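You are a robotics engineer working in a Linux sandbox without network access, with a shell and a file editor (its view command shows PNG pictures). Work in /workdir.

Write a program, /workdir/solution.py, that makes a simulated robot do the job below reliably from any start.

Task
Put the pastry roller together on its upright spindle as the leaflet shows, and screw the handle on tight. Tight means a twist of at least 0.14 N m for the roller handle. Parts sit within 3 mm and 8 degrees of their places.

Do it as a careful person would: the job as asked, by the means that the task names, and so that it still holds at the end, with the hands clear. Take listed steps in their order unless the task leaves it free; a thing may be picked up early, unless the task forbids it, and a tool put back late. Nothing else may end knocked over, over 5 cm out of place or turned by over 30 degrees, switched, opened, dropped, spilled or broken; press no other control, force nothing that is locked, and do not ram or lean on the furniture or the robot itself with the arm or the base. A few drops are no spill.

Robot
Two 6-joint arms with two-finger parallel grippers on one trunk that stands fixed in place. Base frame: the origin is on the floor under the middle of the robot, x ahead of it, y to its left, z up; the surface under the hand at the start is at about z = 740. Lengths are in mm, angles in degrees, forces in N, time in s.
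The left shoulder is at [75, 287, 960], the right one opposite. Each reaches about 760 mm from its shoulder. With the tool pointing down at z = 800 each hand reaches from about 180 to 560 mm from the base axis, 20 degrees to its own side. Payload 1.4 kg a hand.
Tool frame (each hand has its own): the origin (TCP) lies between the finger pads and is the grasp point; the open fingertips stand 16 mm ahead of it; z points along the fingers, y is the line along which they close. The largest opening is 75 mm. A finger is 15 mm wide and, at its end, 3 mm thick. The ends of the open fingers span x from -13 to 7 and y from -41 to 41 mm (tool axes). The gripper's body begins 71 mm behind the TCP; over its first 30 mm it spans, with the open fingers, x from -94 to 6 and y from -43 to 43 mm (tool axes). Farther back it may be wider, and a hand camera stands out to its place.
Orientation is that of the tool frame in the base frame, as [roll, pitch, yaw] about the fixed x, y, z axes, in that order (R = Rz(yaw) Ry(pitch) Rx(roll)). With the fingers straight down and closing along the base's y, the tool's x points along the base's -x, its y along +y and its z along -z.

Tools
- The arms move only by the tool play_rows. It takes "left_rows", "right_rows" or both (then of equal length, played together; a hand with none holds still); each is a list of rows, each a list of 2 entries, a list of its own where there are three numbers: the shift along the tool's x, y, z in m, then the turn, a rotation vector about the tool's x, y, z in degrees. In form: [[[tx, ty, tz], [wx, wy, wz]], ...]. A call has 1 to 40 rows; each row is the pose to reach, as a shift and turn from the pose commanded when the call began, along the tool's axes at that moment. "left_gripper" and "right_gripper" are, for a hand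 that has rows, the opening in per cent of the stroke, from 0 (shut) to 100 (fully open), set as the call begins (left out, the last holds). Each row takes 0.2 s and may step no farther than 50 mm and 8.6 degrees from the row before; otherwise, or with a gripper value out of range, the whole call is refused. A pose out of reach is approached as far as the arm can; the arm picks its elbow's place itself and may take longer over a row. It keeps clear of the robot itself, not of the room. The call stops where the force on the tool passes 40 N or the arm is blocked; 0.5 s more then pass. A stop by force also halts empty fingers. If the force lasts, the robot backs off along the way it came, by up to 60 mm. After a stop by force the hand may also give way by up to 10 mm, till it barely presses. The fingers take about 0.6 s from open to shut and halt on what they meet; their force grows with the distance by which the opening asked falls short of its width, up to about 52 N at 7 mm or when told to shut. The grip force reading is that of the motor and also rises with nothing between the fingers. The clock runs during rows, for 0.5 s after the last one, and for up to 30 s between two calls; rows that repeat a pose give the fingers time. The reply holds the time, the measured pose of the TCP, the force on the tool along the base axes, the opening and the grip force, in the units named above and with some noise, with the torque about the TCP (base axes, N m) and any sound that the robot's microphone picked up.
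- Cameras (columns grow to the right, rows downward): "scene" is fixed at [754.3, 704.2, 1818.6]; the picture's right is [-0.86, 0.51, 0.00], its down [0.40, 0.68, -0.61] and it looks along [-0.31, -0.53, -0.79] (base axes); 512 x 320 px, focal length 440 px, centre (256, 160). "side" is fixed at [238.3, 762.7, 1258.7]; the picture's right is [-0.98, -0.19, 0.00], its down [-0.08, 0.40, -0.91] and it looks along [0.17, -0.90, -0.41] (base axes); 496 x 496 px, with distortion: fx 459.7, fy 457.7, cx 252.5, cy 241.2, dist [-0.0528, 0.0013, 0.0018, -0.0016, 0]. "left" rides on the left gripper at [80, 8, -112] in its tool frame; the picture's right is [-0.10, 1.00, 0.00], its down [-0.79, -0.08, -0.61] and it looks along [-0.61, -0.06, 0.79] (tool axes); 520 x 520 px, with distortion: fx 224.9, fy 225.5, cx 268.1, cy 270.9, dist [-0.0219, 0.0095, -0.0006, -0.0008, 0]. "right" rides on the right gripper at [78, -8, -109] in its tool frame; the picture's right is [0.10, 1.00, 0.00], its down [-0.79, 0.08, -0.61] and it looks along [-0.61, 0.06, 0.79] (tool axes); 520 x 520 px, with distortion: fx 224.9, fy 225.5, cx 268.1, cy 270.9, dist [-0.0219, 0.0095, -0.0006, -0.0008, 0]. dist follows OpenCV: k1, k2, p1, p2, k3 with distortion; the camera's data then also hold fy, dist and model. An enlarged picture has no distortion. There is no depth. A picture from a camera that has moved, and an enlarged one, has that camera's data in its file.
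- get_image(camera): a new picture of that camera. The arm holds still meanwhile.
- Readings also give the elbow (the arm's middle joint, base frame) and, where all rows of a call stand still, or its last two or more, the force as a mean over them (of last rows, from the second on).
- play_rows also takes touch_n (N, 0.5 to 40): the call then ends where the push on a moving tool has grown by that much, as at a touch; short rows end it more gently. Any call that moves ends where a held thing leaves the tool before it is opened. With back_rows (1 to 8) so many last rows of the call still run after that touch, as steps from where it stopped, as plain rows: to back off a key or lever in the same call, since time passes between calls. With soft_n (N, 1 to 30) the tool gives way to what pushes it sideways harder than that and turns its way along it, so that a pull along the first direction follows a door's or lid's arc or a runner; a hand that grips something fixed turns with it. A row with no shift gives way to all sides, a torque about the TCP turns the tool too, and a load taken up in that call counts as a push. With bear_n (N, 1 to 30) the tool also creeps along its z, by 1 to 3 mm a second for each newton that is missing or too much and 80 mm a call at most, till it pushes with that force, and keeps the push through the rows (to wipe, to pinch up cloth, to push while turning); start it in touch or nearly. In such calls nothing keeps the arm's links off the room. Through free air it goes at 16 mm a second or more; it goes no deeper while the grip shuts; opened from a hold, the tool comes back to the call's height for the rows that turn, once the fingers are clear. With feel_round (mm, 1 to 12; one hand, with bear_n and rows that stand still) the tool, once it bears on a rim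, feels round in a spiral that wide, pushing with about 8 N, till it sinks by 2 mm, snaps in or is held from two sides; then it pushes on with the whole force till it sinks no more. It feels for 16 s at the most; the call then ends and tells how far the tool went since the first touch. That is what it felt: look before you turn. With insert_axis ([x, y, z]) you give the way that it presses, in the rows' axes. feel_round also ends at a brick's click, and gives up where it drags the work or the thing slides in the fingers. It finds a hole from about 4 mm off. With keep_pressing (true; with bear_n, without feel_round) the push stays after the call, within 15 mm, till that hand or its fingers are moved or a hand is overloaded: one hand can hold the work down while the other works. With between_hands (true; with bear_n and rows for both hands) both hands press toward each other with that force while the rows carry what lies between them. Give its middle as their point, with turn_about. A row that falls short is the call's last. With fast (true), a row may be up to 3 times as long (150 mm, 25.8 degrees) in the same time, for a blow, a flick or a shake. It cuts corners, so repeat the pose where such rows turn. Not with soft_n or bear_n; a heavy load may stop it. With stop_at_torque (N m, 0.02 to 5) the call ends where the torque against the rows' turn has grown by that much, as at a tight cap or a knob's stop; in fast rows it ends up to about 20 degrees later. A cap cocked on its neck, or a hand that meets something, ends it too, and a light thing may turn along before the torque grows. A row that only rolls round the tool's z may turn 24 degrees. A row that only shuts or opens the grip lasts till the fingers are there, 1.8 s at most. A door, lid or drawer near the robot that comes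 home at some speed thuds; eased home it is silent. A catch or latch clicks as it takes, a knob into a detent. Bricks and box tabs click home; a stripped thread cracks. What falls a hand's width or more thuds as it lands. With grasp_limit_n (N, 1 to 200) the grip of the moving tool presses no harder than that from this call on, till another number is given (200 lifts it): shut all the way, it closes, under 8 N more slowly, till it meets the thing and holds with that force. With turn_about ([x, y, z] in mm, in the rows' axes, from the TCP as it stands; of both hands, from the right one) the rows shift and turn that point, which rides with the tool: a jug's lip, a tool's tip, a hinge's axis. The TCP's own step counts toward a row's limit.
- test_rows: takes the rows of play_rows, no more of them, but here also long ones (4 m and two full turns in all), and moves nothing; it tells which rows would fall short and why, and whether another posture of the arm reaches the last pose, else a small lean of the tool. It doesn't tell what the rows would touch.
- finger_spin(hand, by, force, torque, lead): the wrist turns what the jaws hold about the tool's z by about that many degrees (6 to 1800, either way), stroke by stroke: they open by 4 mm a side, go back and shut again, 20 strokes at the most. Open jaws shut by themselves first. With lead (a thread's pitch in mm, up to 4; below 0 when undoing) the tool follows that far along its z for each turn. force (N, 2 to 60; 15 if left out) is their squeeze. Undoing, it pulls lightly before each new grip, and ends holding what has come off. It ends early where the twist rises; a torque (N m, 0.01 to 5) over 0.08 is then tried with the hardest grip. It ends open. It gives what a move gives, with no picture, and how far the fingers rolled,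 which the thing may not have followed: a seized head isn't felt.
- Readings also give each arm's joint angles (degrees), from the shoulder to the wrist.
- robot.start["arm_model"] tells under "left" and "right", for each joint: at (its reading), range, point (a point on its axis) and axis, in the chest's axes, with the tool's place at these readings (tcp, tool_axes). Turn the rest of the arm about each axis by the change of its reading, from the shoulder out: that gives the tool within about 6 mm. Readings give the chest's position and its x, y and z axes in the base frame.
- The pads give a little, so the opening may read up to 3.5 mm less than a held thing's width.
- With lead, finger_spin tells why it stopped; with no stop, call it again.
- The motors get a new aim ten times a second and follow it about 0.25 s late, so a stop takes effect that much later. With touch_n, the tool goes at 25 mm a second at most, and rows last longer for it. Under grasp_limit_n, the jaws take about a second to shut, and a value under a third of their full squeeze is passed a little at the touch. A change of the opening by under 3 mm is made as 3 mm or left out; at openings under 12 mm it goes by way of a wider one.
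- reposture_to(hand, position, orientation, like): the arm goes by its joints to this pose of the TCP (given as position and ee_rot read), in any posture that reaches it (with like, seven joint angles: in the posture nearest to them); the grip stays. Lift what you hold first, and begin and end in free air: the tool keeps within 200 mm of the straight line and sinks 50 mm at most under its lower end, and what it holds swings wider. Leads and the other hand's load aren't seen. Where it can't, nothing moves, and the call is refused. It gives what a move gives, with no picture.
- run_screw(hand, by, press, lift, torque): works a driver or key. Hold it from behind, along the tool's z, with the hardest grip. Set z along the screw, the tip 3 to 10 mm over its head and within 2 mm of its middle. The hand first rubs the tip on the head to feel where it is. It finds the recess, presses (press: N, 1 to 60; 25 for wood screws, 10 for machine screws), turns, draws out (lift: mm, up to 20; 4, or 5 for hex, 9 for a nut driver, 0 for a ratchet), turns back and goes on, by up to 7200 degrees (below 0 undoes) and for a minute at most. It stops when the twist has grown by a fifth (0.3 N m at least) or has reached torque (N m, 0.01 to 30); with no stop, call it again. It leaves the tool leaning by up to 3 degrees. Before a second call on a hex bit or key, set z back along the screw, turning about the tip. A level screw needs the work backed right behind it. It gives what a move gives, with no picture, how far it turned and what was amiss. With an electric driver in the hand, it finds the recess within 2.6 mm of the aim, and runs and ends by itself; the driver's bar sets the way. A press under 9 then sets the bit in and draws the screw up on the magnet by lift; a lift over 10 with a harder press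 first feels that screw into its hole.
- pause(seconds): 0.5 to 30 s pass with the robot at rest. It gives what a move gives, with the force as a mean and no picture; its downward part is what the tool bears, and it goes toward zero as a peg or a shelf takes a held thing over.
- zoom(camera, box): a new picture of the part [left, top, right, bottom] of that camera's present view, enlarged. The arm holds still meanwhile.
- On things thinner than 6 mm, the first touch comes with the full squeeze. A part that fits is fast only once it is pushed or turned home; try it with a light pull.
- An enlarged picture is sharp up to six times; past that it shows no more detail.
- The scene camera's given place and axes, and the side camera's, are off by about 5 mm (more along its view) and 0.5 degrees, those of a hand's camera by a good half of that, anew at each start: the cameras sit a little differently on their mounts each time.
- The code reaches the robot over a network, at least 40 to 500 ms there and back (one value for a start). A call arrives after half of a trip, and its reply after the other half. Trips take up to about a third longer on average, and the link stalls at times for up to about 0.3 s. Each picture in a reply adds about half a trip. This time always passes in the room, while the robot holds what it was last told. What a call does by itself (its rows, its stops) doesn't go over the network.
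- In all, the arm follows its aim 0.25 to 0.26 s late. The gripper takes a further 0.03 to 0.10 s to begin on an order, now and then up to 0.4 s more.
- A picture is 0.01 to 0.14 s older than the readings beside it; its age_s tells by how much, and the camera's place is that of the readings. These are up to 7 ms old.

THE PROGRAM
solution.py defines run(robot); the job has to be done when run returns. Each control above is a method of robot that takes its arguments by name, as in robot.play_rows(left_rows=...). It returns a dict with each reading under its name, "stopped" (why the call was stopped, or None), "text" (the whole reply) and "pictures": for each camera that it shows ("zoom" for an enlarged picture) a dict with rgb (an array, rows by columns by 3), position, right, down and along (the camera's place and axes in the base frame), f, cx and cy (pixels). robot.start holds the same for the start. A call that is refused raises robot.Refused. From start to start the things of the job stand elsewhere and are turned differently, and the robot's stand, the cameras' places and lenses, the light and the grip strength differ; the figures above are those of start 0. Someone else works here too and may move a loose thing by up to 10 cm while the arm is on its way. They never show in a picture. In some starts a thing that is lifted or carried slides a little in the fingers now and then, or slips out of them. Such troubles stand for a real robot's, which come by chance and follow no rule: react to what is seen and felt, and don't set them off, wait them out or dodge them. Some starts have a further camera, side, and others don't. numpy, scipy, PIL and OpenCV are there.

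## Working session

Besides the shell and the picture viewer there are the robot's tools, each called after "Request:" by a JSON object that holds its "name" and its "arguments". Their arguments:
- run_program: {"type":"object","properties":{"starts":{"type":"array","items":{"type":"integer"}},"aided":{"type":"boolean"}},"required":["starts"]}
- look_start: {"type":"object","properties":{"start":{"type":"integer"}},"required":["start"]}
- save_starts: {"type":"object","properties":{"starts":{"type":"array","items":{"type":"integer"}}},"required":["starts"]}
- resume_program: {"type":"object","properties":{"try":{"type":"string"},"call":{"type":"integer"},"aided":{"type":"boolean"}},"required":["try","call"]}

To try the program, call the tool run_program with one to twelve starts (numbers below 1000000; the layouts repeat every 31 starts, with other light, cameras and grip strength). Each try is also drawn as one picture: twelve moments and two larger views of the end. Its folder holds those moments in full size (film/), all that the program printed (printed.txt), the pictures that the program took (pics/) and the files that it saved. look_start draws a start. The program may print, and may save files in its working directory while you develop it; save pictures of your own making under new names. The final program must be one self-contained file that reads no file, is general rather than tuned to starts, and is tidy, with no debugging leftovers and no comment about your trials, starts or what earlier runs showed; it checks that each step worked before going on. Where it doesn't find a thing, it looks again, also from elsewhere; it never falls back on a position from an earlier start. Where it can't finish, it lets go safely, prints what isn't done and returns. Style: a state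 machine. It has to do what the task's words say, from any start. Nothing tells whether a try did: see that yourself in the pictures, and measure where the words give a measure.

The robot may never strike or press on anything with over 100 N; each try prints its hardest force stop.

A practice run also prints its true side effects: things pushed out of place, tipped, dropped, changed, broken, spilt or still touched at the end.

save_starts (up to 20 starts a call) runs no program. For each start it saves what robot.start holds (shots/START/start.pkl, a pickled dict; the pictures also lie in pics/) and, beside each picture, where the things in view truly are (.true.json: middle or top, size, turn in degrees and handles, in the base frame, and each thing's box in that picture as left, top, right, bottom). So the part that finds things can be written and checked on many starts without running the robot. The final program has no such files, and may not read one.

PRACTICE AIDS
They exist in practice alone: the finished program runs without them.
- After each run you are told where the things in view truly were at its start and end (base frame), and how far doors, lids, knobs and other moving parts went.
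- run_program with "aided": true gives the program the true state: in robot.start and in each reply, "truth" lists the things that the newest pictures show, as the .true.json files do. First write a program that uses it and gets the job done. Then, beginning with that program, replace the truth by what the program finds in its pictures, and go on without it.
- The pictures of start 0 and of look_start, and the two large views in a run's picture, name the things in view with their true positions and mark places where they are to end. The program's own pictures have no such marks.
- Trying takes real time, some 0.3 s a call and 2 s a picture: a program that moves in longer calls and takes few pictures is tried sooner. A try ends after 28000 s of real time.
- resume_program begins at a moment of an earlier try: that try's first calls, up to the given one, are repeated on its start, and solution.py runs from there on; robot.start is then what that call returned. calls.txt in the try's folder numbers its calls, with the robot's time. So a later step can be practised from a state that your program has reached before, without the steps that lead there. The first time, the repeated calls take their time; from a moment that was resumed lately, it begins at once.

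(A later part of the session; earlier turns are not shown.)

View /workdir/dev/m1.png

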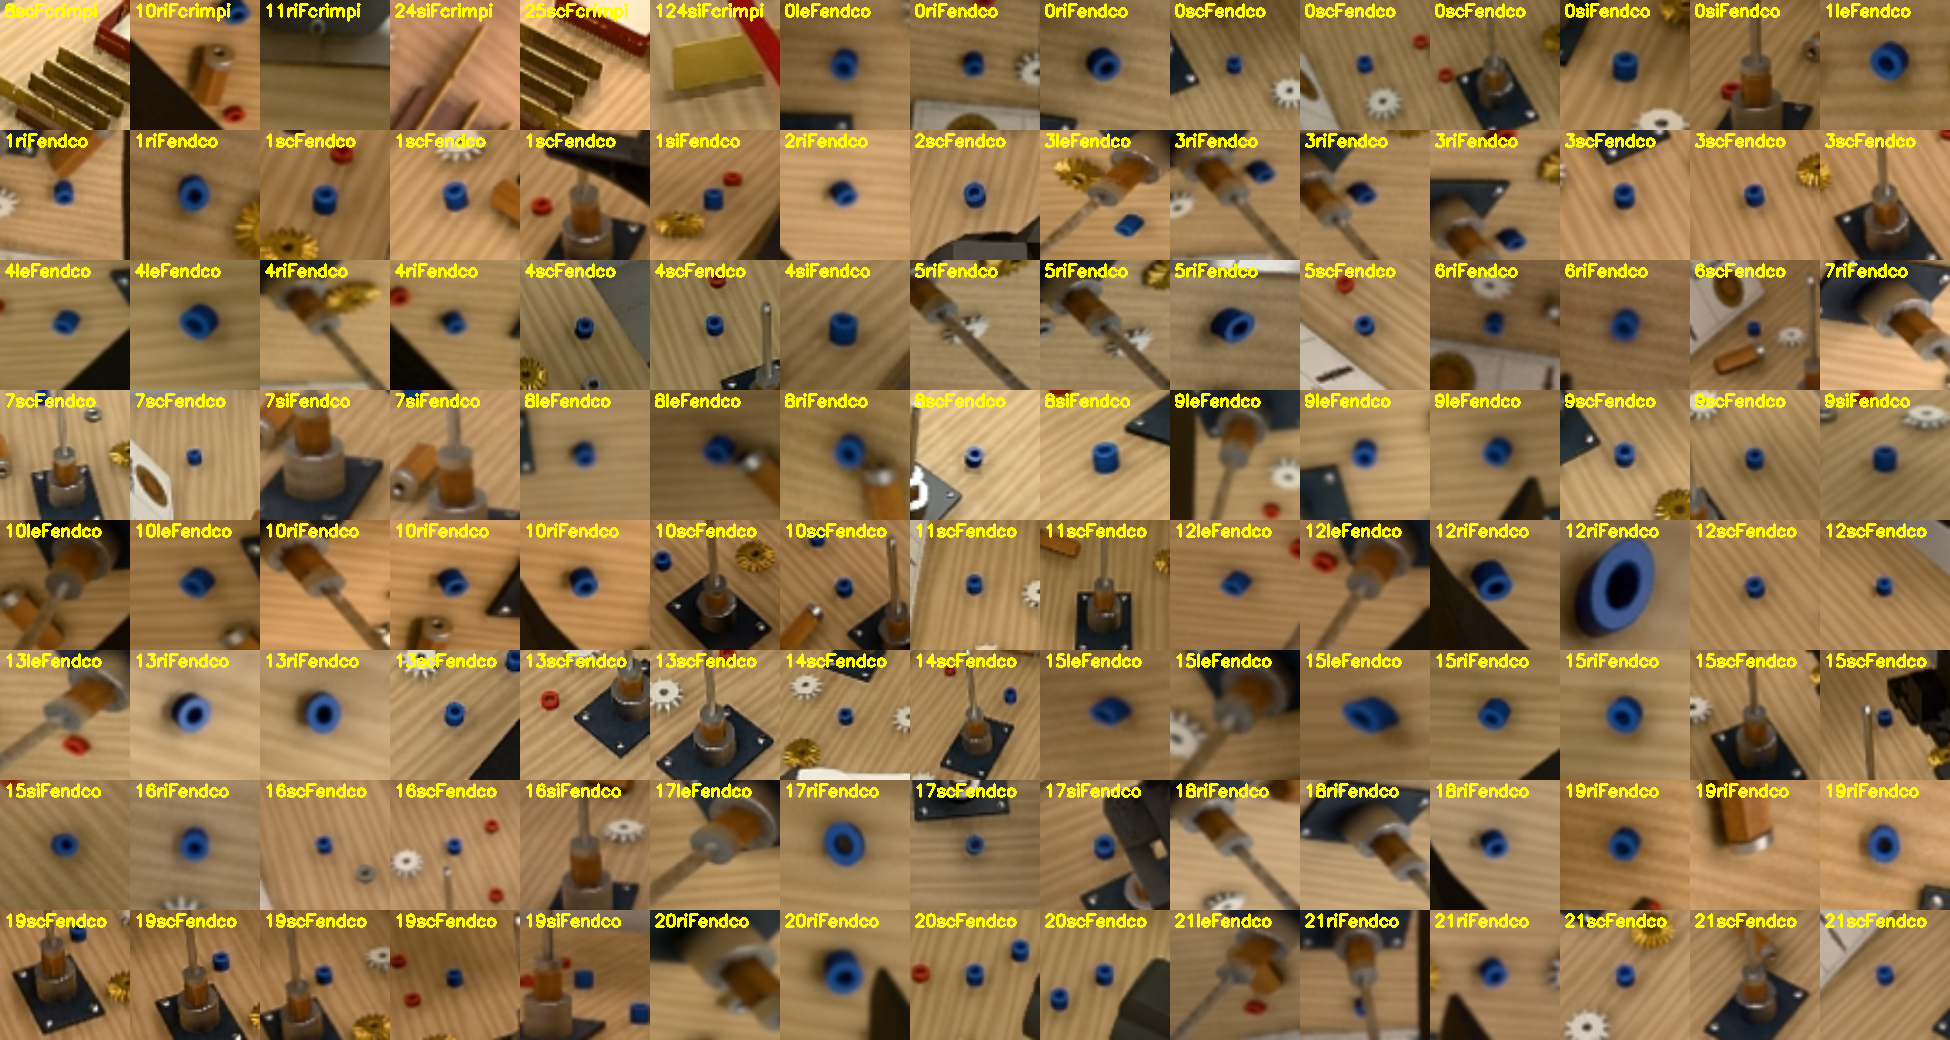

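```bash
cd /workdir/dev; ls -la . src; cat build.sh; cat src/a_geom.py; cat src/b_view.py
```

```text
.:
total 6240
drwxr-xr-x 3 agent agent    4096 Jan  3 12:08 .
drwxr-xr-x 7 agent agent    4096 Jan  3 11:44 ..
-rwxr-xr-x 1 agent agent      85 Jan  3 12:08 build.sh
-rw-r--r-- 1 agent agent    1492 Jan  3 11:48 camerr.py
-rw-r--r-- 1 agent agent    1156 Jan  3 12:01 col.py
-rw-r--r-- 1 agent agent    1607 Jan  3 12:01 col2.py
-rw-r--r-- 1 agent agent     862 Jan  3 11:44 common.py
-rw-r--r-- 1 agent agent    2583 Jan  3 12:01 det0.py
-rw-r--r-- 1 agent agent    2413 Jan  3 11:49 lib0.py
-rw-r--r-- 1 agent agent 2098202 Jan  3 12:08 m1.png
-rw-r--r-- 1 agent agent 4082207 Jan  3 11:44 m2.png
-rw-r--r-- 1 agent agent    1602 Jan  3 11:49 p1.py
-rw-r--r-- 1 agent agent    1789 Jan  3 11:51 p2.py
-rw-r--r-- 1 agent agent     972 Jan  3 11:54 p3.py
-rw-r--r-- 1 agent agent    1340 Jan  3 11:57 p4.py
-rw-r--r-- 1 agent agent    1173 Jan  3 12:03 p5.py
-rw-r--r-- 1 agent agent   87068 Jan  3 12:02 poseerr.pkl
-rw-r--r-- 1 agent agent     629 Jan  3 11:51 show.py
-rw-r--r-- 1 agent agent   14462 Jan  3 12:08 sol.py
drwxr-xr-x 2 agent agent    4096 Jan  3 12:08 src
-rw-r--r-- 1 agent agent     851 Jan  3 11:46 stat1.py
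-rw-r--r-- 1 agent agent     640 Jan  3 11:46 stat2.py
-rw-r--r-- 1 agent agent    1093 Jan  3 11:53 t3.py
-rw-r--r-- 1 agent agent    1360 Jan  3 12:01 t4.py
-rw-r--r-- 1 agent agent    1636 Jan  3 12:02 t5.py
-rw-r--r-- 1 agent agent    1250 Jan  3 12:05 t6.py
-rw-r--r-- 1 agent agent    1536 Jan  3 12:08 t7.py
-rw-r--r-- 1 agent agent     339 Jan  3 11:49 t_ik.py

src:
total 28
drwxr-xr-x 2 agent agent 4096 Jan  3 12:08 .
drwxr-xr-x 3 agent agent 4096 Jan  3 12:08 ..
-rw-r--r-- 1 agent agent 5661 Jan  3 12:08 a_geom.py
-rw-r--r-- 1 agent agent 8801 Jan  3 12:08 b_view.py
#!/bin/bash
cd /workdir/dev; cat src/*.py > sol.py; cat sol.py "$@" > ../solution.py
"""Assemble the pastry roller on its upright spindle and screw its handle tight.

Lengths are in mm, angles in degrees and forces in N.  A pose is a pair (point, axes).
"""
from dataclasses import dataclass
from itertools import combinations, product

import cv2
import numpy as np
from scipy import ndimage
from scipy.optimize import least_squares, linear_sum_assignment
from scipy.spatial.transform import Rotation

# ---------------------------------------------------------------------------- the job

TABLE = 740.0
UP = np.array([0.0, 0.0, 1.0])


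@dataclass(frozen=True)
class Kind:
    """A sort of part: its outer size and the colour by which it is told."""
    name: str
    colour: str
    radius: float
    height: float


CRIMPER = Kind("crimping wheel", "brass", 26.0, 12.0)
SPIKED = Kind("spiked wheel", "pale", 26.0, 12.0)
LONG = Kind("long spacer", "blue", 11.0, 18.0)
SHORT = Kind("short spacer", "red", 11.0, 10.0)
COLLAR = Kind("end collar", "pale", 13.0, 9.0)
HANDLE = Kind("roller handle", "orange", 15.0, 75.0)
PLATE = Kind("spindle plate", "navy", 60.0, 8.0)

# The leaflet's order on the spindle, from the bottom up; the handle comes last.
LEAFLET = (CRIMPER, LONG, SPIKED, SHORT, SPIKED, SHORT, SPIKED, LONG, CRIMPER, COLLAR)

SEAT = TABLE + 83.0       # where the first wheel rests
SHOULDER = TABLE + 208.0  # where the plain shaft ends and its thread begins
TIP = TABLE + 218.0
SHAFT_RADIUS = 5.0

# ---------------------------------------------------------------------------- geometry


def unit(v):
    return np.asarray(v, float) / np.linalg.norm(v, axis=-1, keepdims=True)


def turn(vector):
    """The rotation matrix of a rotation vector."""
    return cv2.Rodrigues(np.radians(np.asarray(vector, float)))[0]


def turn_vector(matrix):
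    return Rotation.from_matrix(matrix).as_rotvec(degrees=True)


def turn_between(a, b):
    """The least rotation that takes direction a to direction b."""
    axis = np.cross(a, b)
    size = np.linalg.norm(axis)
    return turn(axis / max(size, 1e-9) * np.degrees(np.arctan2(size, np.dot(a, b))))


def angle_between(a, b):
    return np.degrees(np.arccos(np.clip(np.dot(unit(a), unit(b)), -1, 1)))


def heading(v):
    return np.degrees(np.arctan2(v[1], v[0]))


def level_direction(yaw):
    return np.array([np.cos(np.radians(yaw)), np.sin(np.radians(yaw)), 0.0])


def wrap(angle, period=360.0):
    return (angle + period / 2) % period - period / 2


def flat_distance(a, b):
    return np.linalg.norm(np.asarray(a)[..., :2] - np.asarray(b)[..., :2], axis=-1)


def hand_axes(yaw, lean):
    """Tool axes with the fingers leaning from the plumb line toward yaw and closing level."""
    return turn([0, 0, yaw]) @ turn([0, 180 - lean, 0])


def between(a, b, step=30.0, swing=6.0):
    """Poses along the straight way from pose a to pose b, without a itself."""
    shift, spin = b[0] - a[0], turn_vector(b[1] @ a[1].T)
    n = int(max(1, np.ceil(np.linalg.norm(shift) / step), np.ceil(np.linalg.norm(spin) / swing)))
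    return [(a[0] + shift * k / n, turn(spin * k / n) @ a[1]) for k in range(1, n + 1)]


# ---------------------------------------------------------------------------- the arm's build

UPPER_ARM, FOREARM, WRIST_LINK = 264.0, 252.25, 74.0
SHOULDER_OUT, ELBOW_BEND = 20.0, 13.76
WRIST = np.array([-44.1, 0.0, -166.3])  # where the last two axes cross, in the tool frame
RANGES = np.array([[-148, 173], [-88, 118], [2, 175], [-88, 88], [2, 178], [-118, 118]], float)


def arm_root(side):
    """The first joint's axis at shoulder height; side is 1 for left and -1 for right."""
    return np.array([60.0, 300.0 * side, 960.0])


def arm_chain(side, q):
    """Shoulder, elbow and both wrist points, and the tool's axes, for joint angles q."""
    swing = turn([0, 0, -side * q[0]])
    slope = np.radians([90, q[1], q[1] + q[2] - ELBOW_BEND, q[1] + q[2] + q[3]])
    links = np.c_[np.sin(slope), np.zeros(4), np.cos(slope)]
    links *= np.array([SHOULDER_OUT, UPPER_ARM, FOREARM, WRIST_LINK])[:, None]
    axes = (swing @ turn([0, np.degrees(slope[3]), 0]) @ turn([side * (90 - q[4]), 0, 0])
            @ turn([0, 0, -side * q[5]]))
    return arm_root(side) + np.cumsum(links, axis=0) @ swing.T, axes


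def forward(side, q):
    points, axes = arm_chain(side, q)
    return points[3] - axes @ WRIST, axes


def inverse(side, pose):
    """Joint angles for a pose, and by how much the arm could still stretch there."""
    wrist = pose[0] + pose[1] @ WRIST - arm_root(side)
    swing = heading(wrist)
    axes = turn([0, 0, -swing]) @ pose[1]
    pitch = np.arctan2(axes[0, 2], axes[2, 2]) % (2 * np.pi)
    splay = -np.degrees(np.arcsin(np.clip(axes[1, 2], -1, 1)))
    roll = heading((turn([-splay, 0, 0]) @ turn([0, -np.degrees(pitch), 0]) @ axes)[:, 0])
    out = np.hypot(wrist[0], wrist[1]) - SHOULDER_OUT - WRIST_LINK * np.sin(pitch)
    rise = wrist[2] - WRIST_LINK * np.cos(pitch)
    span = np.hypot(out, rise)
    fold = np.arccos(np.clip((span ** 2 - UPPER_ARM ** 2 - FOREARM ** 2)
                             / (2 * UPPER_ARM * FOREARM), -1, 1))
    lift = np.arctan2(out, rise) - np.arctan2(FOREARM * np.sin(fold),
                                              UPPER_ARM + FOREARM * np.cos(fold))
    lift, fold, pitch = np.degrees([lift, fold, pitch])
    q = [-side * swing, lift, fold + ELBOW_BEND, pitch - lift - fold - ELBOW_BEND,
         90 - side * splay, -side * roll]
    return np.array(q), UPPER_ARM + FOREARM - span


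def wrist_error(side, q, offsets):
    """How the hand is turned from its reading when the wrist's joints are off by offsets."""
    return arm_chain(side, q + np.r_[0, 0, 0, offsets])[1] @ arm_chain(side, q)[1].T


# ---------------------------------------------------------------------------- pictures


class View:
    """A picture with its lens and the camera's pose."""

    def __init__(self, picture, wood=None):
        self.rgb = picture["rgb"]
        self.focal = np.array([picture["f"], picture.get("fy", picture["f"])], float)
        self.centre = np.array([picture["cx"], picture["cy"]], float)
        self.dist = np.array(picture.get("dist", np.zeros(5)), float)
        self.origin = np.array(picture["position"], float)
        self.axes = np.array([picture["right"], picture["down"], picture["along"]], float).T
        self.size = np.array(self.rgb.shape[1::-1])
        logs = np.log(cv2.GaussianBlur(self.rgb.astype(np.float32), (0, 0), 0.8) + 6)
        tint = np.dstack([logs[..., 0] - logs[..., 1], logs[..., 2] - logs[..., 1], logs[..., 1]])
        self.wood = wood_tint(tint) if wood is None else wood
        self.tint = tint - self.wood  # redness, blueness and lightness against the table's wood

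    def pixels(self, points):
        local = (np.asarray(points, float) - self.origin) @ self.axes
        x, y = np.moveaxis(local[..., :2] / np.maximum(local[..., 2:], 1.0), -1, 0)
        k1, k2, p1, p2, k3 = self.dist
        r2 = np.minimum(x * x + y * y, 4.0)
        gain = 1 + r2 * (k1 + r2 * (k2 + r2 * k3))
        bent = np.stack([x * gain + 2 * p1 * x * y + p2 * (r2 + 2 * x * x),
                         y * gain + p1 * (r2 + 2 * y * y) + 2 * p2 * x * y], axis=-1)
        return bent * self.focal + self.centre

    def local_rays(self, pixels):
        plain = (np.asarray(pixels, float).reshape(-1, 1, 2) - self.centre) / self.focal
        plain = cv2.undistortPoints(plain, np.eye(3), self.dist)[:, 0]
        return unit(np.c_[plain, np.ones(len(plain))])

    def rays(self, pixels):
        return self.local_rays(pixels) @ self.axes.T

    def on_level(self, pixels, z):
        """Where the rays through pixels meet the level plane at height z."""
        rays = self.rays(pixels)
        return self.origin + rays * ((z - self.origin[2]) / np.minimum(rays[:, 2:], -1e-3))

    def shows(self, pixels, margin=0):
        return np.all((pixels >= margin) & (pixels <= self.size - 1 - margin), axis=-1)

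    def look_up(self, image, points):
        """The values of an image of this view at points in space; zero outside it."""
        pixels = self.pixels(points)
        at = np.clip(np.round(pixels), 0, self.size - 1).astype(int)
        return image[at[..., 1], at[..., 0]] * self.shows(pixels)

    def mask(self, colour):
        red, blue, light = np.moveaxis(self.tint, -1, 0)
        if colour == "red":
            return (red > 0.5) & (light > -2.4)
        if colour == "blue":
            return (red < -0.5) & (blue > 0.6) & (blue + light > -0.15)
        if colour == "navy":
            return (red < -0.3) & (blue > 0.4) & (blue + light <= -0.15)
        if colour == "pale":
            return (red < -0.06) & (red > -0.32) & (blue > 0.13) & (light > -0.8)
        if colour == "brass":
            return (blue < -0.45) & (red < 0.08 - 0.09 * blue) & (light > -1.4)
        if colour == "orange":
            return (blue < -0.3) & (red >= 0.08 - 0.09 * blue) & (red < 0.5) & (light > -1.6)
        return (abs(red) < 0.07) & (abs(blue + 0.05) < 0.17) & (light > -0.9)


def wood_tint(tint):
    """The table's own tint in a wide picture, which takes out the camera's colour cast."""
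    red, blue, light = np.moveaxis(tint, -1, 0)
    woody = (red > 0.12) & (red < 0.38) & (blue > -0.68) & (blue < -0.25) & (light > 4.2)
    if woody.sum() < 500:
        woody = light > np.median(light)
    return np.median(tint[woody], axis=0)


# ---------------------------------------------------------------------------- finding things


@dataclass(eq=False)
class Thing:
    """A part somewhere: its middle and its axis (a handle's points to its steel end)."""
    kind: Kind
    point: np.ndarray
    axis: np.ndarray


def outlines(mask, least=10):
    """The convex outline of each whole blob in a mask, with the share of it that is filled."""
    mask = cv2.morphologyEx(mask.astype(np.uint8), cv2.MORPH_CLOSE, np.ones((3, 3), np.uint8))
    for contour in cv2.findContours(mask, cv2.RETR_EXTERNAL, cv2.CHAIN_APPROX_SIMPLE)[0]:
        hull = cv2.convexHull(contour)
        area = cv2.contourArea(hull)
        corners = hull[:, 0]
        if area >= least and corners.min() > 0 and np.all(corners < np.array(mask.shape[::-1]) - 1):
            yield corners.astype(float), cv2.contourArea(contour) / area


def middle_of(outline):
    moments = cv2.moments(outline[:, :2].astype(np.float32))
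    if moments["m00"] < 1:
        return outline.mean(axis=0)
    return np.array([moments["m10"] / moments["m00"], moments["m01"] / moments["m00"], outline[0, 2]])


def wood_around(view, wood, outline, gap=9.0):
    """The share of bare table on a line that runs round an outline."""
    middle = middle_of(outline)
    ways = np.array([level_direction(yaw) for yaw in range(0, 360, 12)])
    reach = ((outline - middle) @ ways.T).max(axis=0)
    return view.look_up(wood, middle + ways * (reach[:, None] + gap)).mean()


# What of a lying ring shows in its colour: height of its middle, width, and thickness.
RING_LOOKS = {CRIMPER: (7, 49, 8), SPIKED: (8, 43, 9), LONG: (9, 22, 18), SHORT: (5, 22, 10),
              COLLAR: (7, 25, 5)}


def find_rings(view, wood):
    for kind, (height, width, thickness) in RING_LOOKS.items():
        for corners, _ in outlines(view.mask(kind.colour)):
            outline = view.on_level(corners, TABLE + height)
            middle = middle_of(outline)
            away = (middle - view.origin) * [1, 1, 0]
            stretch = np.linalg.norm(away) / (view.origin[2] - middle[2])
            across = np.ptp(outline @ np.cross(UP, unit(away))) / width
            along = np.ptp(outline @ unit(away)) / (width + thickness * stretch)
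            if (stretch < 4 and 0.72 < across < 1.3 and 0.62 < along < 1.35
                    and wood_around(view, wood, outline) > 0.55):
                yield Thing(kind, np.r_[middle[:2], TABLE + kind.height / 2], UP)


def find_plates(view, wood):
    for corners, _ in outlines(view.mask("navy"), 60):
        outline = view.on_level(corners, TABLE + 6)
        middle, sides, yaw = cv2.minAreaRect(outline[:, :2].astype(np.float32))
        if (100 < max(sides) < 150 and 65 < min(sides) < 110
                and wood_around(view, wood, outline) > 0.45):
            yield Thing(PLATE, np.r_[middle, TABLE + 4],
                        level_direction(yaw + (90 if sides[1] > sides[0] else 0)))


def handle_body(middle, axis):
    """The corners of the wooden part of a handle that lies on one of its six faces."""
    side = np.cross(UP, axis)
    six = np.radians(np.arange(0, 360, 60))
    section = HANDLE.radius * (np.outer(np.cos(six), side) + np.outer(np.sin(six), UP))
    return middle + np.r_[section - 37.5 * axis, section + 27.5 * axis]


def overlap(a, b):
    """Intersection over union of the convex hulls of two sets of pixels."""
    a, b = (cv2.convexHull(p.astype(np.float32)) for p in (a, b))
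    both = cv2.intersectConvexConvex(a, b)[0]
    return both / (cv2.contourArea(a) + cv2.contourArea(b) - both + 1e-6)


def find_handles(view, wood):
    pale = cv2.blur(view.mask("pale").astype(np.float32), (3, 3))
    for corners, filled in outlines(view.mask("orange"), 40):
        outline = view.on_level(corners, TABLE + 14)
        middle = middle_of(outline)
        if filled < 0.7 or not 45 < np.ptp(outline, axis=0).max() < 160:
            continue
        fit, yaw = max((overlap(corners, view.pixels(handle_body(
            middle + 5 * level_direction(yaw), level_direction(yaw)))), yaw)
            for yaw in range(0, 180, 5))
        if fit < 0.6 or wood_around(view, wood, outline) < 0.5:
            continue
        ends = level_direction(yaw) * [[1], [-1]]
        cap = np.array(list(product((34, 38, 42), (-7, 0, 7), (0, 6, 11))), float)
        steel = [view.look_up(pale, middle + cap @ [end, np.cross(UP, end), UP]).mean() for end in ends]
        axis = ends[np.argmax(steel)]
        yield Thing(HANDLE, middle + 5 * axis, axis * max(np.ptp(steel), 0.01))


def find_things(view):
    """All that looks like a part lying on the table in a wide picture."""
    wood = view.mask("wood")
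    handles = list(find_handles(view, wood))
    caps = [h.point + end * 32 * unit(h.axis) for h in handles for end in (1, -1)]
    rings = [ring for ring in find_rings(view, wood)
             if ring.kind is not COLLAR or all(flat_distance(ring.point, cap) > 17 for cap in caps)]
    return [thing for thing in rings + handles + list(find_plates(view, wood))
            if 100 < thing.point[0] < 900 and abs(thing.point[1]) < 650]
```

```bash
cd /workdir/dev; cat common.py show.py t7.py; cat lib0.py; cat p5.py; ls /workdir /workdir/runs
```

```text
import pickle, json, numpy as np, cv2, glob, os
from PIL import Image
def load(s): return pickle.load(open(f'/workdir/shots/{s}/start.pkl','rb'))
def truth(s):
    out={}
    for f in glob.glob(f'/workdir/shots/{s}/pics/*.true.json'):
        for t in json.load(open(f))['things']:
            out[(t['name'],tuple(t.get('centre',t.get('top',[]))))]=t
    return list(out.values())
def montage(ims,cols,name,labels=None):
    h=max(i.shape[0] for i in ims); w=max(i.shape[1] for i in ims)
    rows=(len(ims)+cols-1)//cols
    M=np.zeros((rows*h,cols*w,3),np.uint8)
    for k,i in enumerate(ims):
        if i.ndim==2: i=np.dstack([i]*3)
        i=np.ascontiguousarray(i).copy()
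        if labels: cv2.putText(i,str(labels[k]),(4,16),0,0.55,(255,255,0),2)
        M[k//cols*h:k//cols*h+i.shape[0],k%cols*w:k%cols*w+i.shape[1]]=i
    Image.fromarray(M).save(name)
import sys
from common import *
run=sorted(glob.glob('/workdir/runs/*'+sys.argv[1]+'*'))[-1]
fs=[f for f in sorted(glob.glob(run+'/pics/*.png')) if '000_' not in f]
a=int(sys.argv[2]) if len(sys.argv)>2 else 0; b=int(sys.argv[3]) if len(sys.argv)>3 else 10**6
cols=int(sys.argv[4]) if len(sys.argv)>4 else 3; sc=float(sys.argv[5]) if len(sys.argv)>5 else 1
fs=[f for f in fs if a<=int(os.path.basename(f).split('_')[0])<=b]
print(run,len(fs))
montage([cv2.resize(np.array(Image.open(f).convert('RGB')),None,fx=sc,fy=sc,interpolation=cv2.INTER_AREA) for f in fs],cols,'/workdir/dev/m1.png',[os.path.basename(f)[:-4] for f in fs])
from common import *
from sol import *
from collections import Counter
np.set_printoptions(precision=1,suppress=True,linewidth=200)
C=Counter(); bad=[]
for s in list(range(36))+[62,93,124,155]:
    d=load(s); T=truth(s)
    for c in ['left','right','scene','side']:
        v=View(d['pictures'][c]); F=find_things(v)
        TT=[t for t in json.load(open(f'../shots/{s}/pics/000_{c}.true.json'))['things'] if 'box' in t]
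        used=set()
        for f in F:
            u=v.pixels(f.point)
            if f.kind is PLATE: C[c[:2],'plate']+=1; continue
            m=[i for i,t in enumerate(TT) if t['name']==f.kind.name and t['box'][0]<=u[0]<=t['box'][2] and t['box'][1]<=u[1]<=t['box'][3]]
            if m:
                used.add(m[0]); C[c[:2],'ok',f.kind.name]+=1
                if f.kind is HANDLE: C['hy',int(round(wrap(heading(f.axis)-TT[m[0]]['yaw'])/30)*30)]+=1
            else: C[c[:2],'false',f.kind.name]+=1; bad.append((v.rgb,u,f'{s}{c[:2]} F {f.kind.name[:6]}'))
        for i,t in enumerate(TT):
            if i not in used and any(k in t['name'] for k in ['wheel','spacer','collar','handle']):
                C[c[:2],'miss',t['name']]+=1
                if c in('left','right'): bad.append((v.rgb,np.reshape(t['box'],(2,2)).mean(0),f'{s}{c[:2]} M {t["name"][:6]}'))
for k in sorted(C,key=str): print(k,C[k],end='; ')
bad.sort(key=lambda b:b[2].split()[1:])
montage([cv2.resize(cv2.getRectSubPix(im,(60,60),tuple(map(float,u))),(130,130)) for im,u,_ in bad[:120]],15,'m1.png',[b[2].replace(' ','') for b in bad])
import numpy as np, cv2, pickle, time, os
from scipy.spatial.transform import Rotation as Rot
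np.set_printoptions(precision=2,suppress=True,linewidth=200)
SIDE={'left':1.0,'right':-1.0}
L1,L2,BEND,L3,J2R=264.0,252.25,13.76,74.0,20.0
WRIST=np.array([-44.1,0,-166.3])
LIM=np.array([[-148,173],[-88,118],[2,175],[-88,88],[2,178],[-118,118]],float)
def rotv(v): return Rot.from_rotvec(np.asarray(v,float),degrees=True).as_matrix()
def logr(R): return Rot.from_matrix(R).as_rotvec(degrees=True)
def tool_R(az,tilt,roll=0.0):
    """fingers lean by tilt toward azimuth az; the camera is on the low side"""
    return rotv([0,0,az])@rotv([0,180-tilt,0])@rotv([0,0,roll])
def fk(hand,q):
    s=SIDE[hand]; Rz=rotv([0,0,-s*q[0]])
    a=np.radians([q[1],q[1]+q[2]-BEND,q[1]+q[2]+q[3]])
    r=J2R+np.dot([L1,L2,L3],np.sin(a)); z=np.dot([L1,L2,L3],np.cos(a))
    W=np.array([60,s*300,960.])+Rz@[r,0,z]
    R=Rz@rotv([0,np.degrees(a[2]),0])@rotv([-s*(q[4]-90),0,0])@rotv([0,0,-s*q[5]])
    return W-R@WRIST,R
def ik(hand,p,R):
    s=SIDE[hand]; W=p+R@WRIST-[60,s*300,960.]
    az=np.arctan2(W[1],W[0]); c,n=np.cos(az),np.sin(az)
    M=np.array([[c,n,0],[-n,c,0],[0,0,1]])@R
    a3=np.arctan2(M[0,2],M[2,2])%(2*np.pi); b=-np.arcsin(np.clip(M[1,2],-1,1))
    N=rotv([-np.degrees(b),0,0])@rotv([0,-np.degrees(a3),0])@M
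    roll=np.arctan2(N[1,0],N[0,0])
    r=np.hypot(W[0],W[1])-J2R-L3*np.sin(a3); z=W[2]-L3*np.cos(a3); d=np.hypot(r,z)
    e=np.arccos(np.clip((d*d-L1*L1-L2*L2)/(2*L1*L2),-1,1))
    a1=np.arctan2(r,z)-np.arctan2(L2*np.sin(e),L1+L2*np.cos(e))
    q=np.degrees([-s*az,a1,e,a3-a1-e,-s*b,-s*roll])+[0,0,BEND,-BEND,90,0]
    return q,L1+L2-d
def pose(r,h): return np.array(r[h+'_position'],float),Rot.from_euler('xyz',r[h+'_ee_rot'],degrees=True).as_matrix()
def joints(r,h): return np.array(r[h+'_joint angles'])[[0,1,3,4,5,6]]
def rows_between(p0,R0,p1,R1,mm=30,deg=6,hold=0):
    t=R0.T@(p1-p0); w=logr(R0.T@R1)
    n=int(max(1,np.ceil(np.linalg.norm(t)/mm),np.ceil(np.linalg.norm(w)/deg)))
    rows=[[(t*k/n/1000).tolist(),(w*k/n).tolist()] for k in range(1,n+1)]
    return rows+[rows[-1]]*hold
def project(pic,X):
    Rc=np.array([pic['right'],pic['down'],pic['along']]); Y=(np.atleast_2d(X)-pic['position'])@Rc.T
    K=np.array([[pic['f'],0,pic['cx']],[0,pic.get('fy',pic['f']),pic['cy']],[0,0,1]])
    return cv2.projectPoints(Y,np.zeros(3),np.zeros(3),K,np.array(pic.get('dist',np.zeros(5)),float))[0][:,0]
eul=lambda R: Rot.from_matrix(R).as_euler('xyz',degrees=True).tolist()
def run(robot):
    f=open('log.txt','w')
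    for h,p,R in [('right',[450,-130,1000],tool_R(25,25)),('right',[560,-450,900],tool_R(-15,25)),('left',[450,130,1000],tool_R(-25,25))]:
        p=np.array(p,float); q0=ik(h,p,R)[0]; st={'p':p,'R':R}
        robot.reposture_to(hand=h,position=p.tolist(),orientation=eul(R)); robot.pause(seconds=1)
        def go(q,n=3,hold=1):
            p1,R1=fk(h,q); rows=rows_between(st['p'],st['R'],p1,R1,mm=max(np.linalg.norm(p1-st['p'])/n+1e-6,0.01),hold=hold)
            r=robot.play_rows(**{h+'_rows':rows}); st.update(p=p1,R=R1)
            return ik(h,*pose(r,h))[0]-q,r
        sg=np.array([1,-1,1,-1,1,1.])
        print(h,q0,file=f)
        for d in [3,0,-3,0,3,0]:
            lag,r=go(q0+d*sg); print('d',d,lag*sg,r[h+'_contact_force'],file=f)
        for d in [-.1,-.2,-.3,-.4,-.5,-.6,-.7,-.8]:
            lag,r=go(q0+d*sg,1); print('  s',d,lag*sg,file=f)
        r=robot.pause(seconds=2); print('  p',(ik(h,*pose(r,h))[0]-q0-d*sg)*sg,file=f)
        robot.reposture_to(hand=h,position=[330,SIDE[h]*400,1020],orientation=eul(tool_R(0,15)))
    f.close()
/workdir:
dev
pics
runs
shots
solution.py
start0

/workdir/runs:
002_start1
004_start0
005_start0
006_start0
007_start0
008_start0
009_start11
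009_start5
009_start9
010_start40
010_start5
```

View /workdir/start0/pics/000_scene.png

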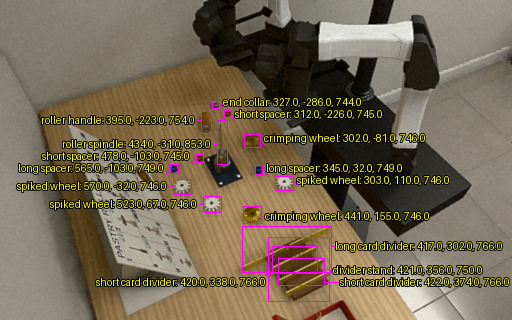

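View /workdir/start0/pics/000_side.png

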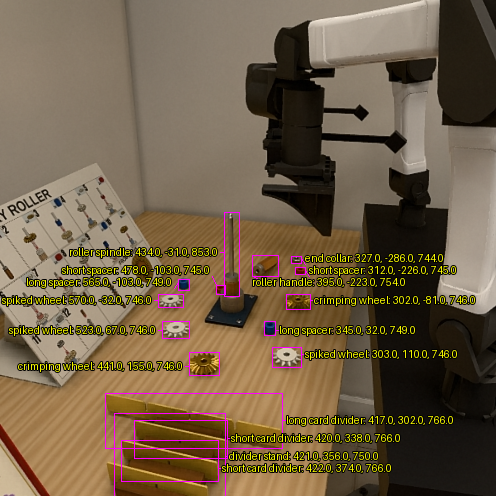

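```bash
cd /workdir/dev; cat p4.py t6.py t5.py; ls ../runs/009_start5 ../runs/009_start5/pics | head -80; python show.py 009_start5 0 1000 6 0.5; nproc; free -g
```

```text
eul=lambda R: Rot.from_matrix(R).as_euler('xyz',degrees=True).tolist()
def run(robot):
    rng=np.random.default_rng(1); out=[]
    for h in ['left','right']:
        s=SIDE[h]
        robot.reposture_to(hand=h,position=[330,s*400,1020],orientation=eul(tool_R(s*10,15)))
    for h in ['left','right']:
        s=SIDE[h]; n=0
        while n<22:
            az=-s*rng.uniform(0,55); rad=rng.uniform(280,600); z=rng.uniform(1010,1060) if n<15 else rng.uniform(830,900)
            if n>=15: az=-s*rng.uniform(0,25); rad=rng.uniform(250,330)
            if n>=15 and h=='left': z+=30
            p=np.array([60+rad*np.cos(np.radians(az)),s*300+rad*np.sin(np.radians(az)),z])
            R=tool_R(az+rng.uniform(-40,40)-(s*30 if n>=15 else 0),rng.uniform(0,40))
            q,m=ik(h,p,R)
            if m<3 or (q<LIM[:,0]+3).any() or (q>LIM[:,1]-3).any() or p[0]>560: continue
            try: robot.reposture_to(hand=h,position=p.tolist(),orientation=eul(R))
            except robot.Refused: continue
            r=robot.pause(seconds=1); n+=1
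            g=robot.get_image(camera=h)
            out.append((h,{k:v for k,v in r.items() if k not in('pictures','text','truth')},g['pictures'][h],g['truth']))
        robot.reposture_to(hand=h,position=[330,s*400,1020],orientation=eul(tool_R(s*10,15)))
    pickle.dump(out,open('out.pkl','wb'))
from common import *
from det0 import *
ims=[];lab=[]
for s in [0,8,12,17,26,31,16,9]:
    d=load(s); pic=d['pictures']['scene']; sp=[t for t in truth(s) if 'spindle' in t['name']][0]
    Rz=rotv([0,0,sp['yaw']+90]); sc=0.4
    u,v=np.meshgrid(np.arange(-700,550,1/sc),np.arange(-550,650,1/sc))
    P=np.stack([v,u,0*u],-1).reshape(-1,3)@Rz.T+[*sp['centre'][:2],740]
    U=project(pic,P).reshape(*u.shape,2).astype('f4'); im=cv2.remap(pic['rgb'],U[...,0],U[...,1],cv2.INTER_LINEAR)
    for g in range(-700,700,100):
        x=int((g+700)*sc); y=int((g+550)*sc); c=(255,0,0) if g==0 else (0,160,160)
        cv2.line(im,(x,0),(x,999),c,1); cv2.line(im,(0,y),(999,y),c,1)
        cv2.putText(im,str(g),(x,470),0,0.3,(255,255,0)); cv2.putText(im,str(g),(0,y),0,0.3,(255,255,0))
    ims.append(im); lab.append(s)
montage(ims,4,'m1.png',lab)
A=[];Dv=[]
for s in range(31):
    T=truth(s); sp=[t for t in T if 'spindle' in t['name']]
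    if not sp: continue
    sp=sp[0]; Rz=rotv([0,0,sp['yaw']+90])
    for t in T:
        x=Rz.T@(np.array(t['centre'])-sp['centre'])
        if t['name'] in SPEC or 'handle' in t['name']: A.append(x[:2])
        if t['name']=='long card divider': Dv.append(x[:2])
print(np.min(A,0),np.max(A,0),np.min(Dv,0),np.max(Dv,0))
from common import *
from det0 import *
from scipy.optimize import least_squares
np.set_printoptions(precision=1)
D=pickle.load(open('poseerr.pkl','rb'))
def grav(h,q):
    # lever of the hand's mass about each joint (m)
    p,R=fk(h,q); c=p+R@[-44,0,-110]; g=np.zeros(6)
    for j in range(6):
        d=np.zeros(6); d[j]=0.1; p2,R2=fk(h,q+d); g[j]=-((p2+R2@[-44,0,-110])[2]-c[2])/np.radians(0.1)/100
    return g
for s in [5,9,11]:
  for h in SIDE:
    E=[e for e in D if e[0]==s and e[1]==h]; G=[grav(h,e[2]) for e in E]
    for mode in ['joints','joints+tool','rotonly+tool','joints+tool+sag','joints+tool+sign']:
        def model(x,e,g):
            _,_,q,pt,Rt,_,X,U,pic=e
            dq=x[:6]+(x[12:18]*g if 'sag' in mode else 0)+(x[12:18]*np.tanh(g*8) if 'sign' in mode else 0)
            p0,R0=fk(h,q); p1,R1=fk(h,q+dq); Rn=R1@R0.T
            p=pt+(0 if 'rotonly' in mode else p1-p0)+R1@x[6:9]+(x[9:12] if 'rotonly' in mode else 0)
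            return Rn,p
        def res(x):
            out=[]
            for e,g in zip(E,G):
                Rn,p=model(x,e,g); pic=e[8]; Rc=Rn@np.array([pic['right'],pic['down'],pic['along']]).T
                out.append((project(dict(pic,position=p+Rn@(pic['position']-e[3]),right=Rc[:,0],down=Rc[:,1],along=Rc[:,2]),e[6])-e[7]).ravel())
            return np.r_[np.concatenate(out),x[:6]/5,x[6:9]/(10 if 'tool' in mode else 0.3),x[9:12]/10,x[12:]/2]
        r=least_squares(res,np.zeros(18),loss='soft_l1',f_scale=1)
        print(s,h,mode,len(E),'rms',np.sqrt(np.mean(r.fun[:-18]**2)).round(2),r.x[:6],r.x[6:9],r.x[9:12] if 'rotonly' in mode else '',r.x[12:] if '+s' in mode else '')
../runs/009_start5:
calls.txt
film
film.png
out.pkl
pics
printed.txt
solution.py

../runs/009_start5/pics:
000_left.json
000_left.png
000_right.json
000_right.png
000_scene.json
000_scene.png
000_side.json
000_side.png
006_left.json
006_left.png
009_left.json
009_left.png
013_left.json
013_left.png
016_left.json
016_left.png
020_left.json
020_left.png
023_left.json
023_left.png
027_left.json
027_left.png
030_left.json
030_left.png
034_left.json
034_left.png
037_left.json
037_left.png
041_left.json
041_left.png
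044_left.json
044_left.png
048_left.json
048_left.png
051_left.json
051_left.png
055_left.json
055_left.png
058_left.json
058_left.png
062_left.json
062_left.png
065_left.json
065_left.png
069_left.json
069_left.png
072_left.json
072_left.png
076_left.json
076_left.png
079_left.json
079_left.png
084_right.json
084_right.png
087_right.json
087_right.png
091_right.json
091_right.png
095_right.json
095_right.png
098_right.json
098_right.png
102_right.json
102_right.png
105_right.json
105_right.png
109_right.json
109_right.png
112_right.json
112_right.png
/workdir/runs/009_start5 44
2
               total        used        free      shared  buff/cache   available
Mem:               3           0           3           0           0           3
Swap:              0           0           0
```

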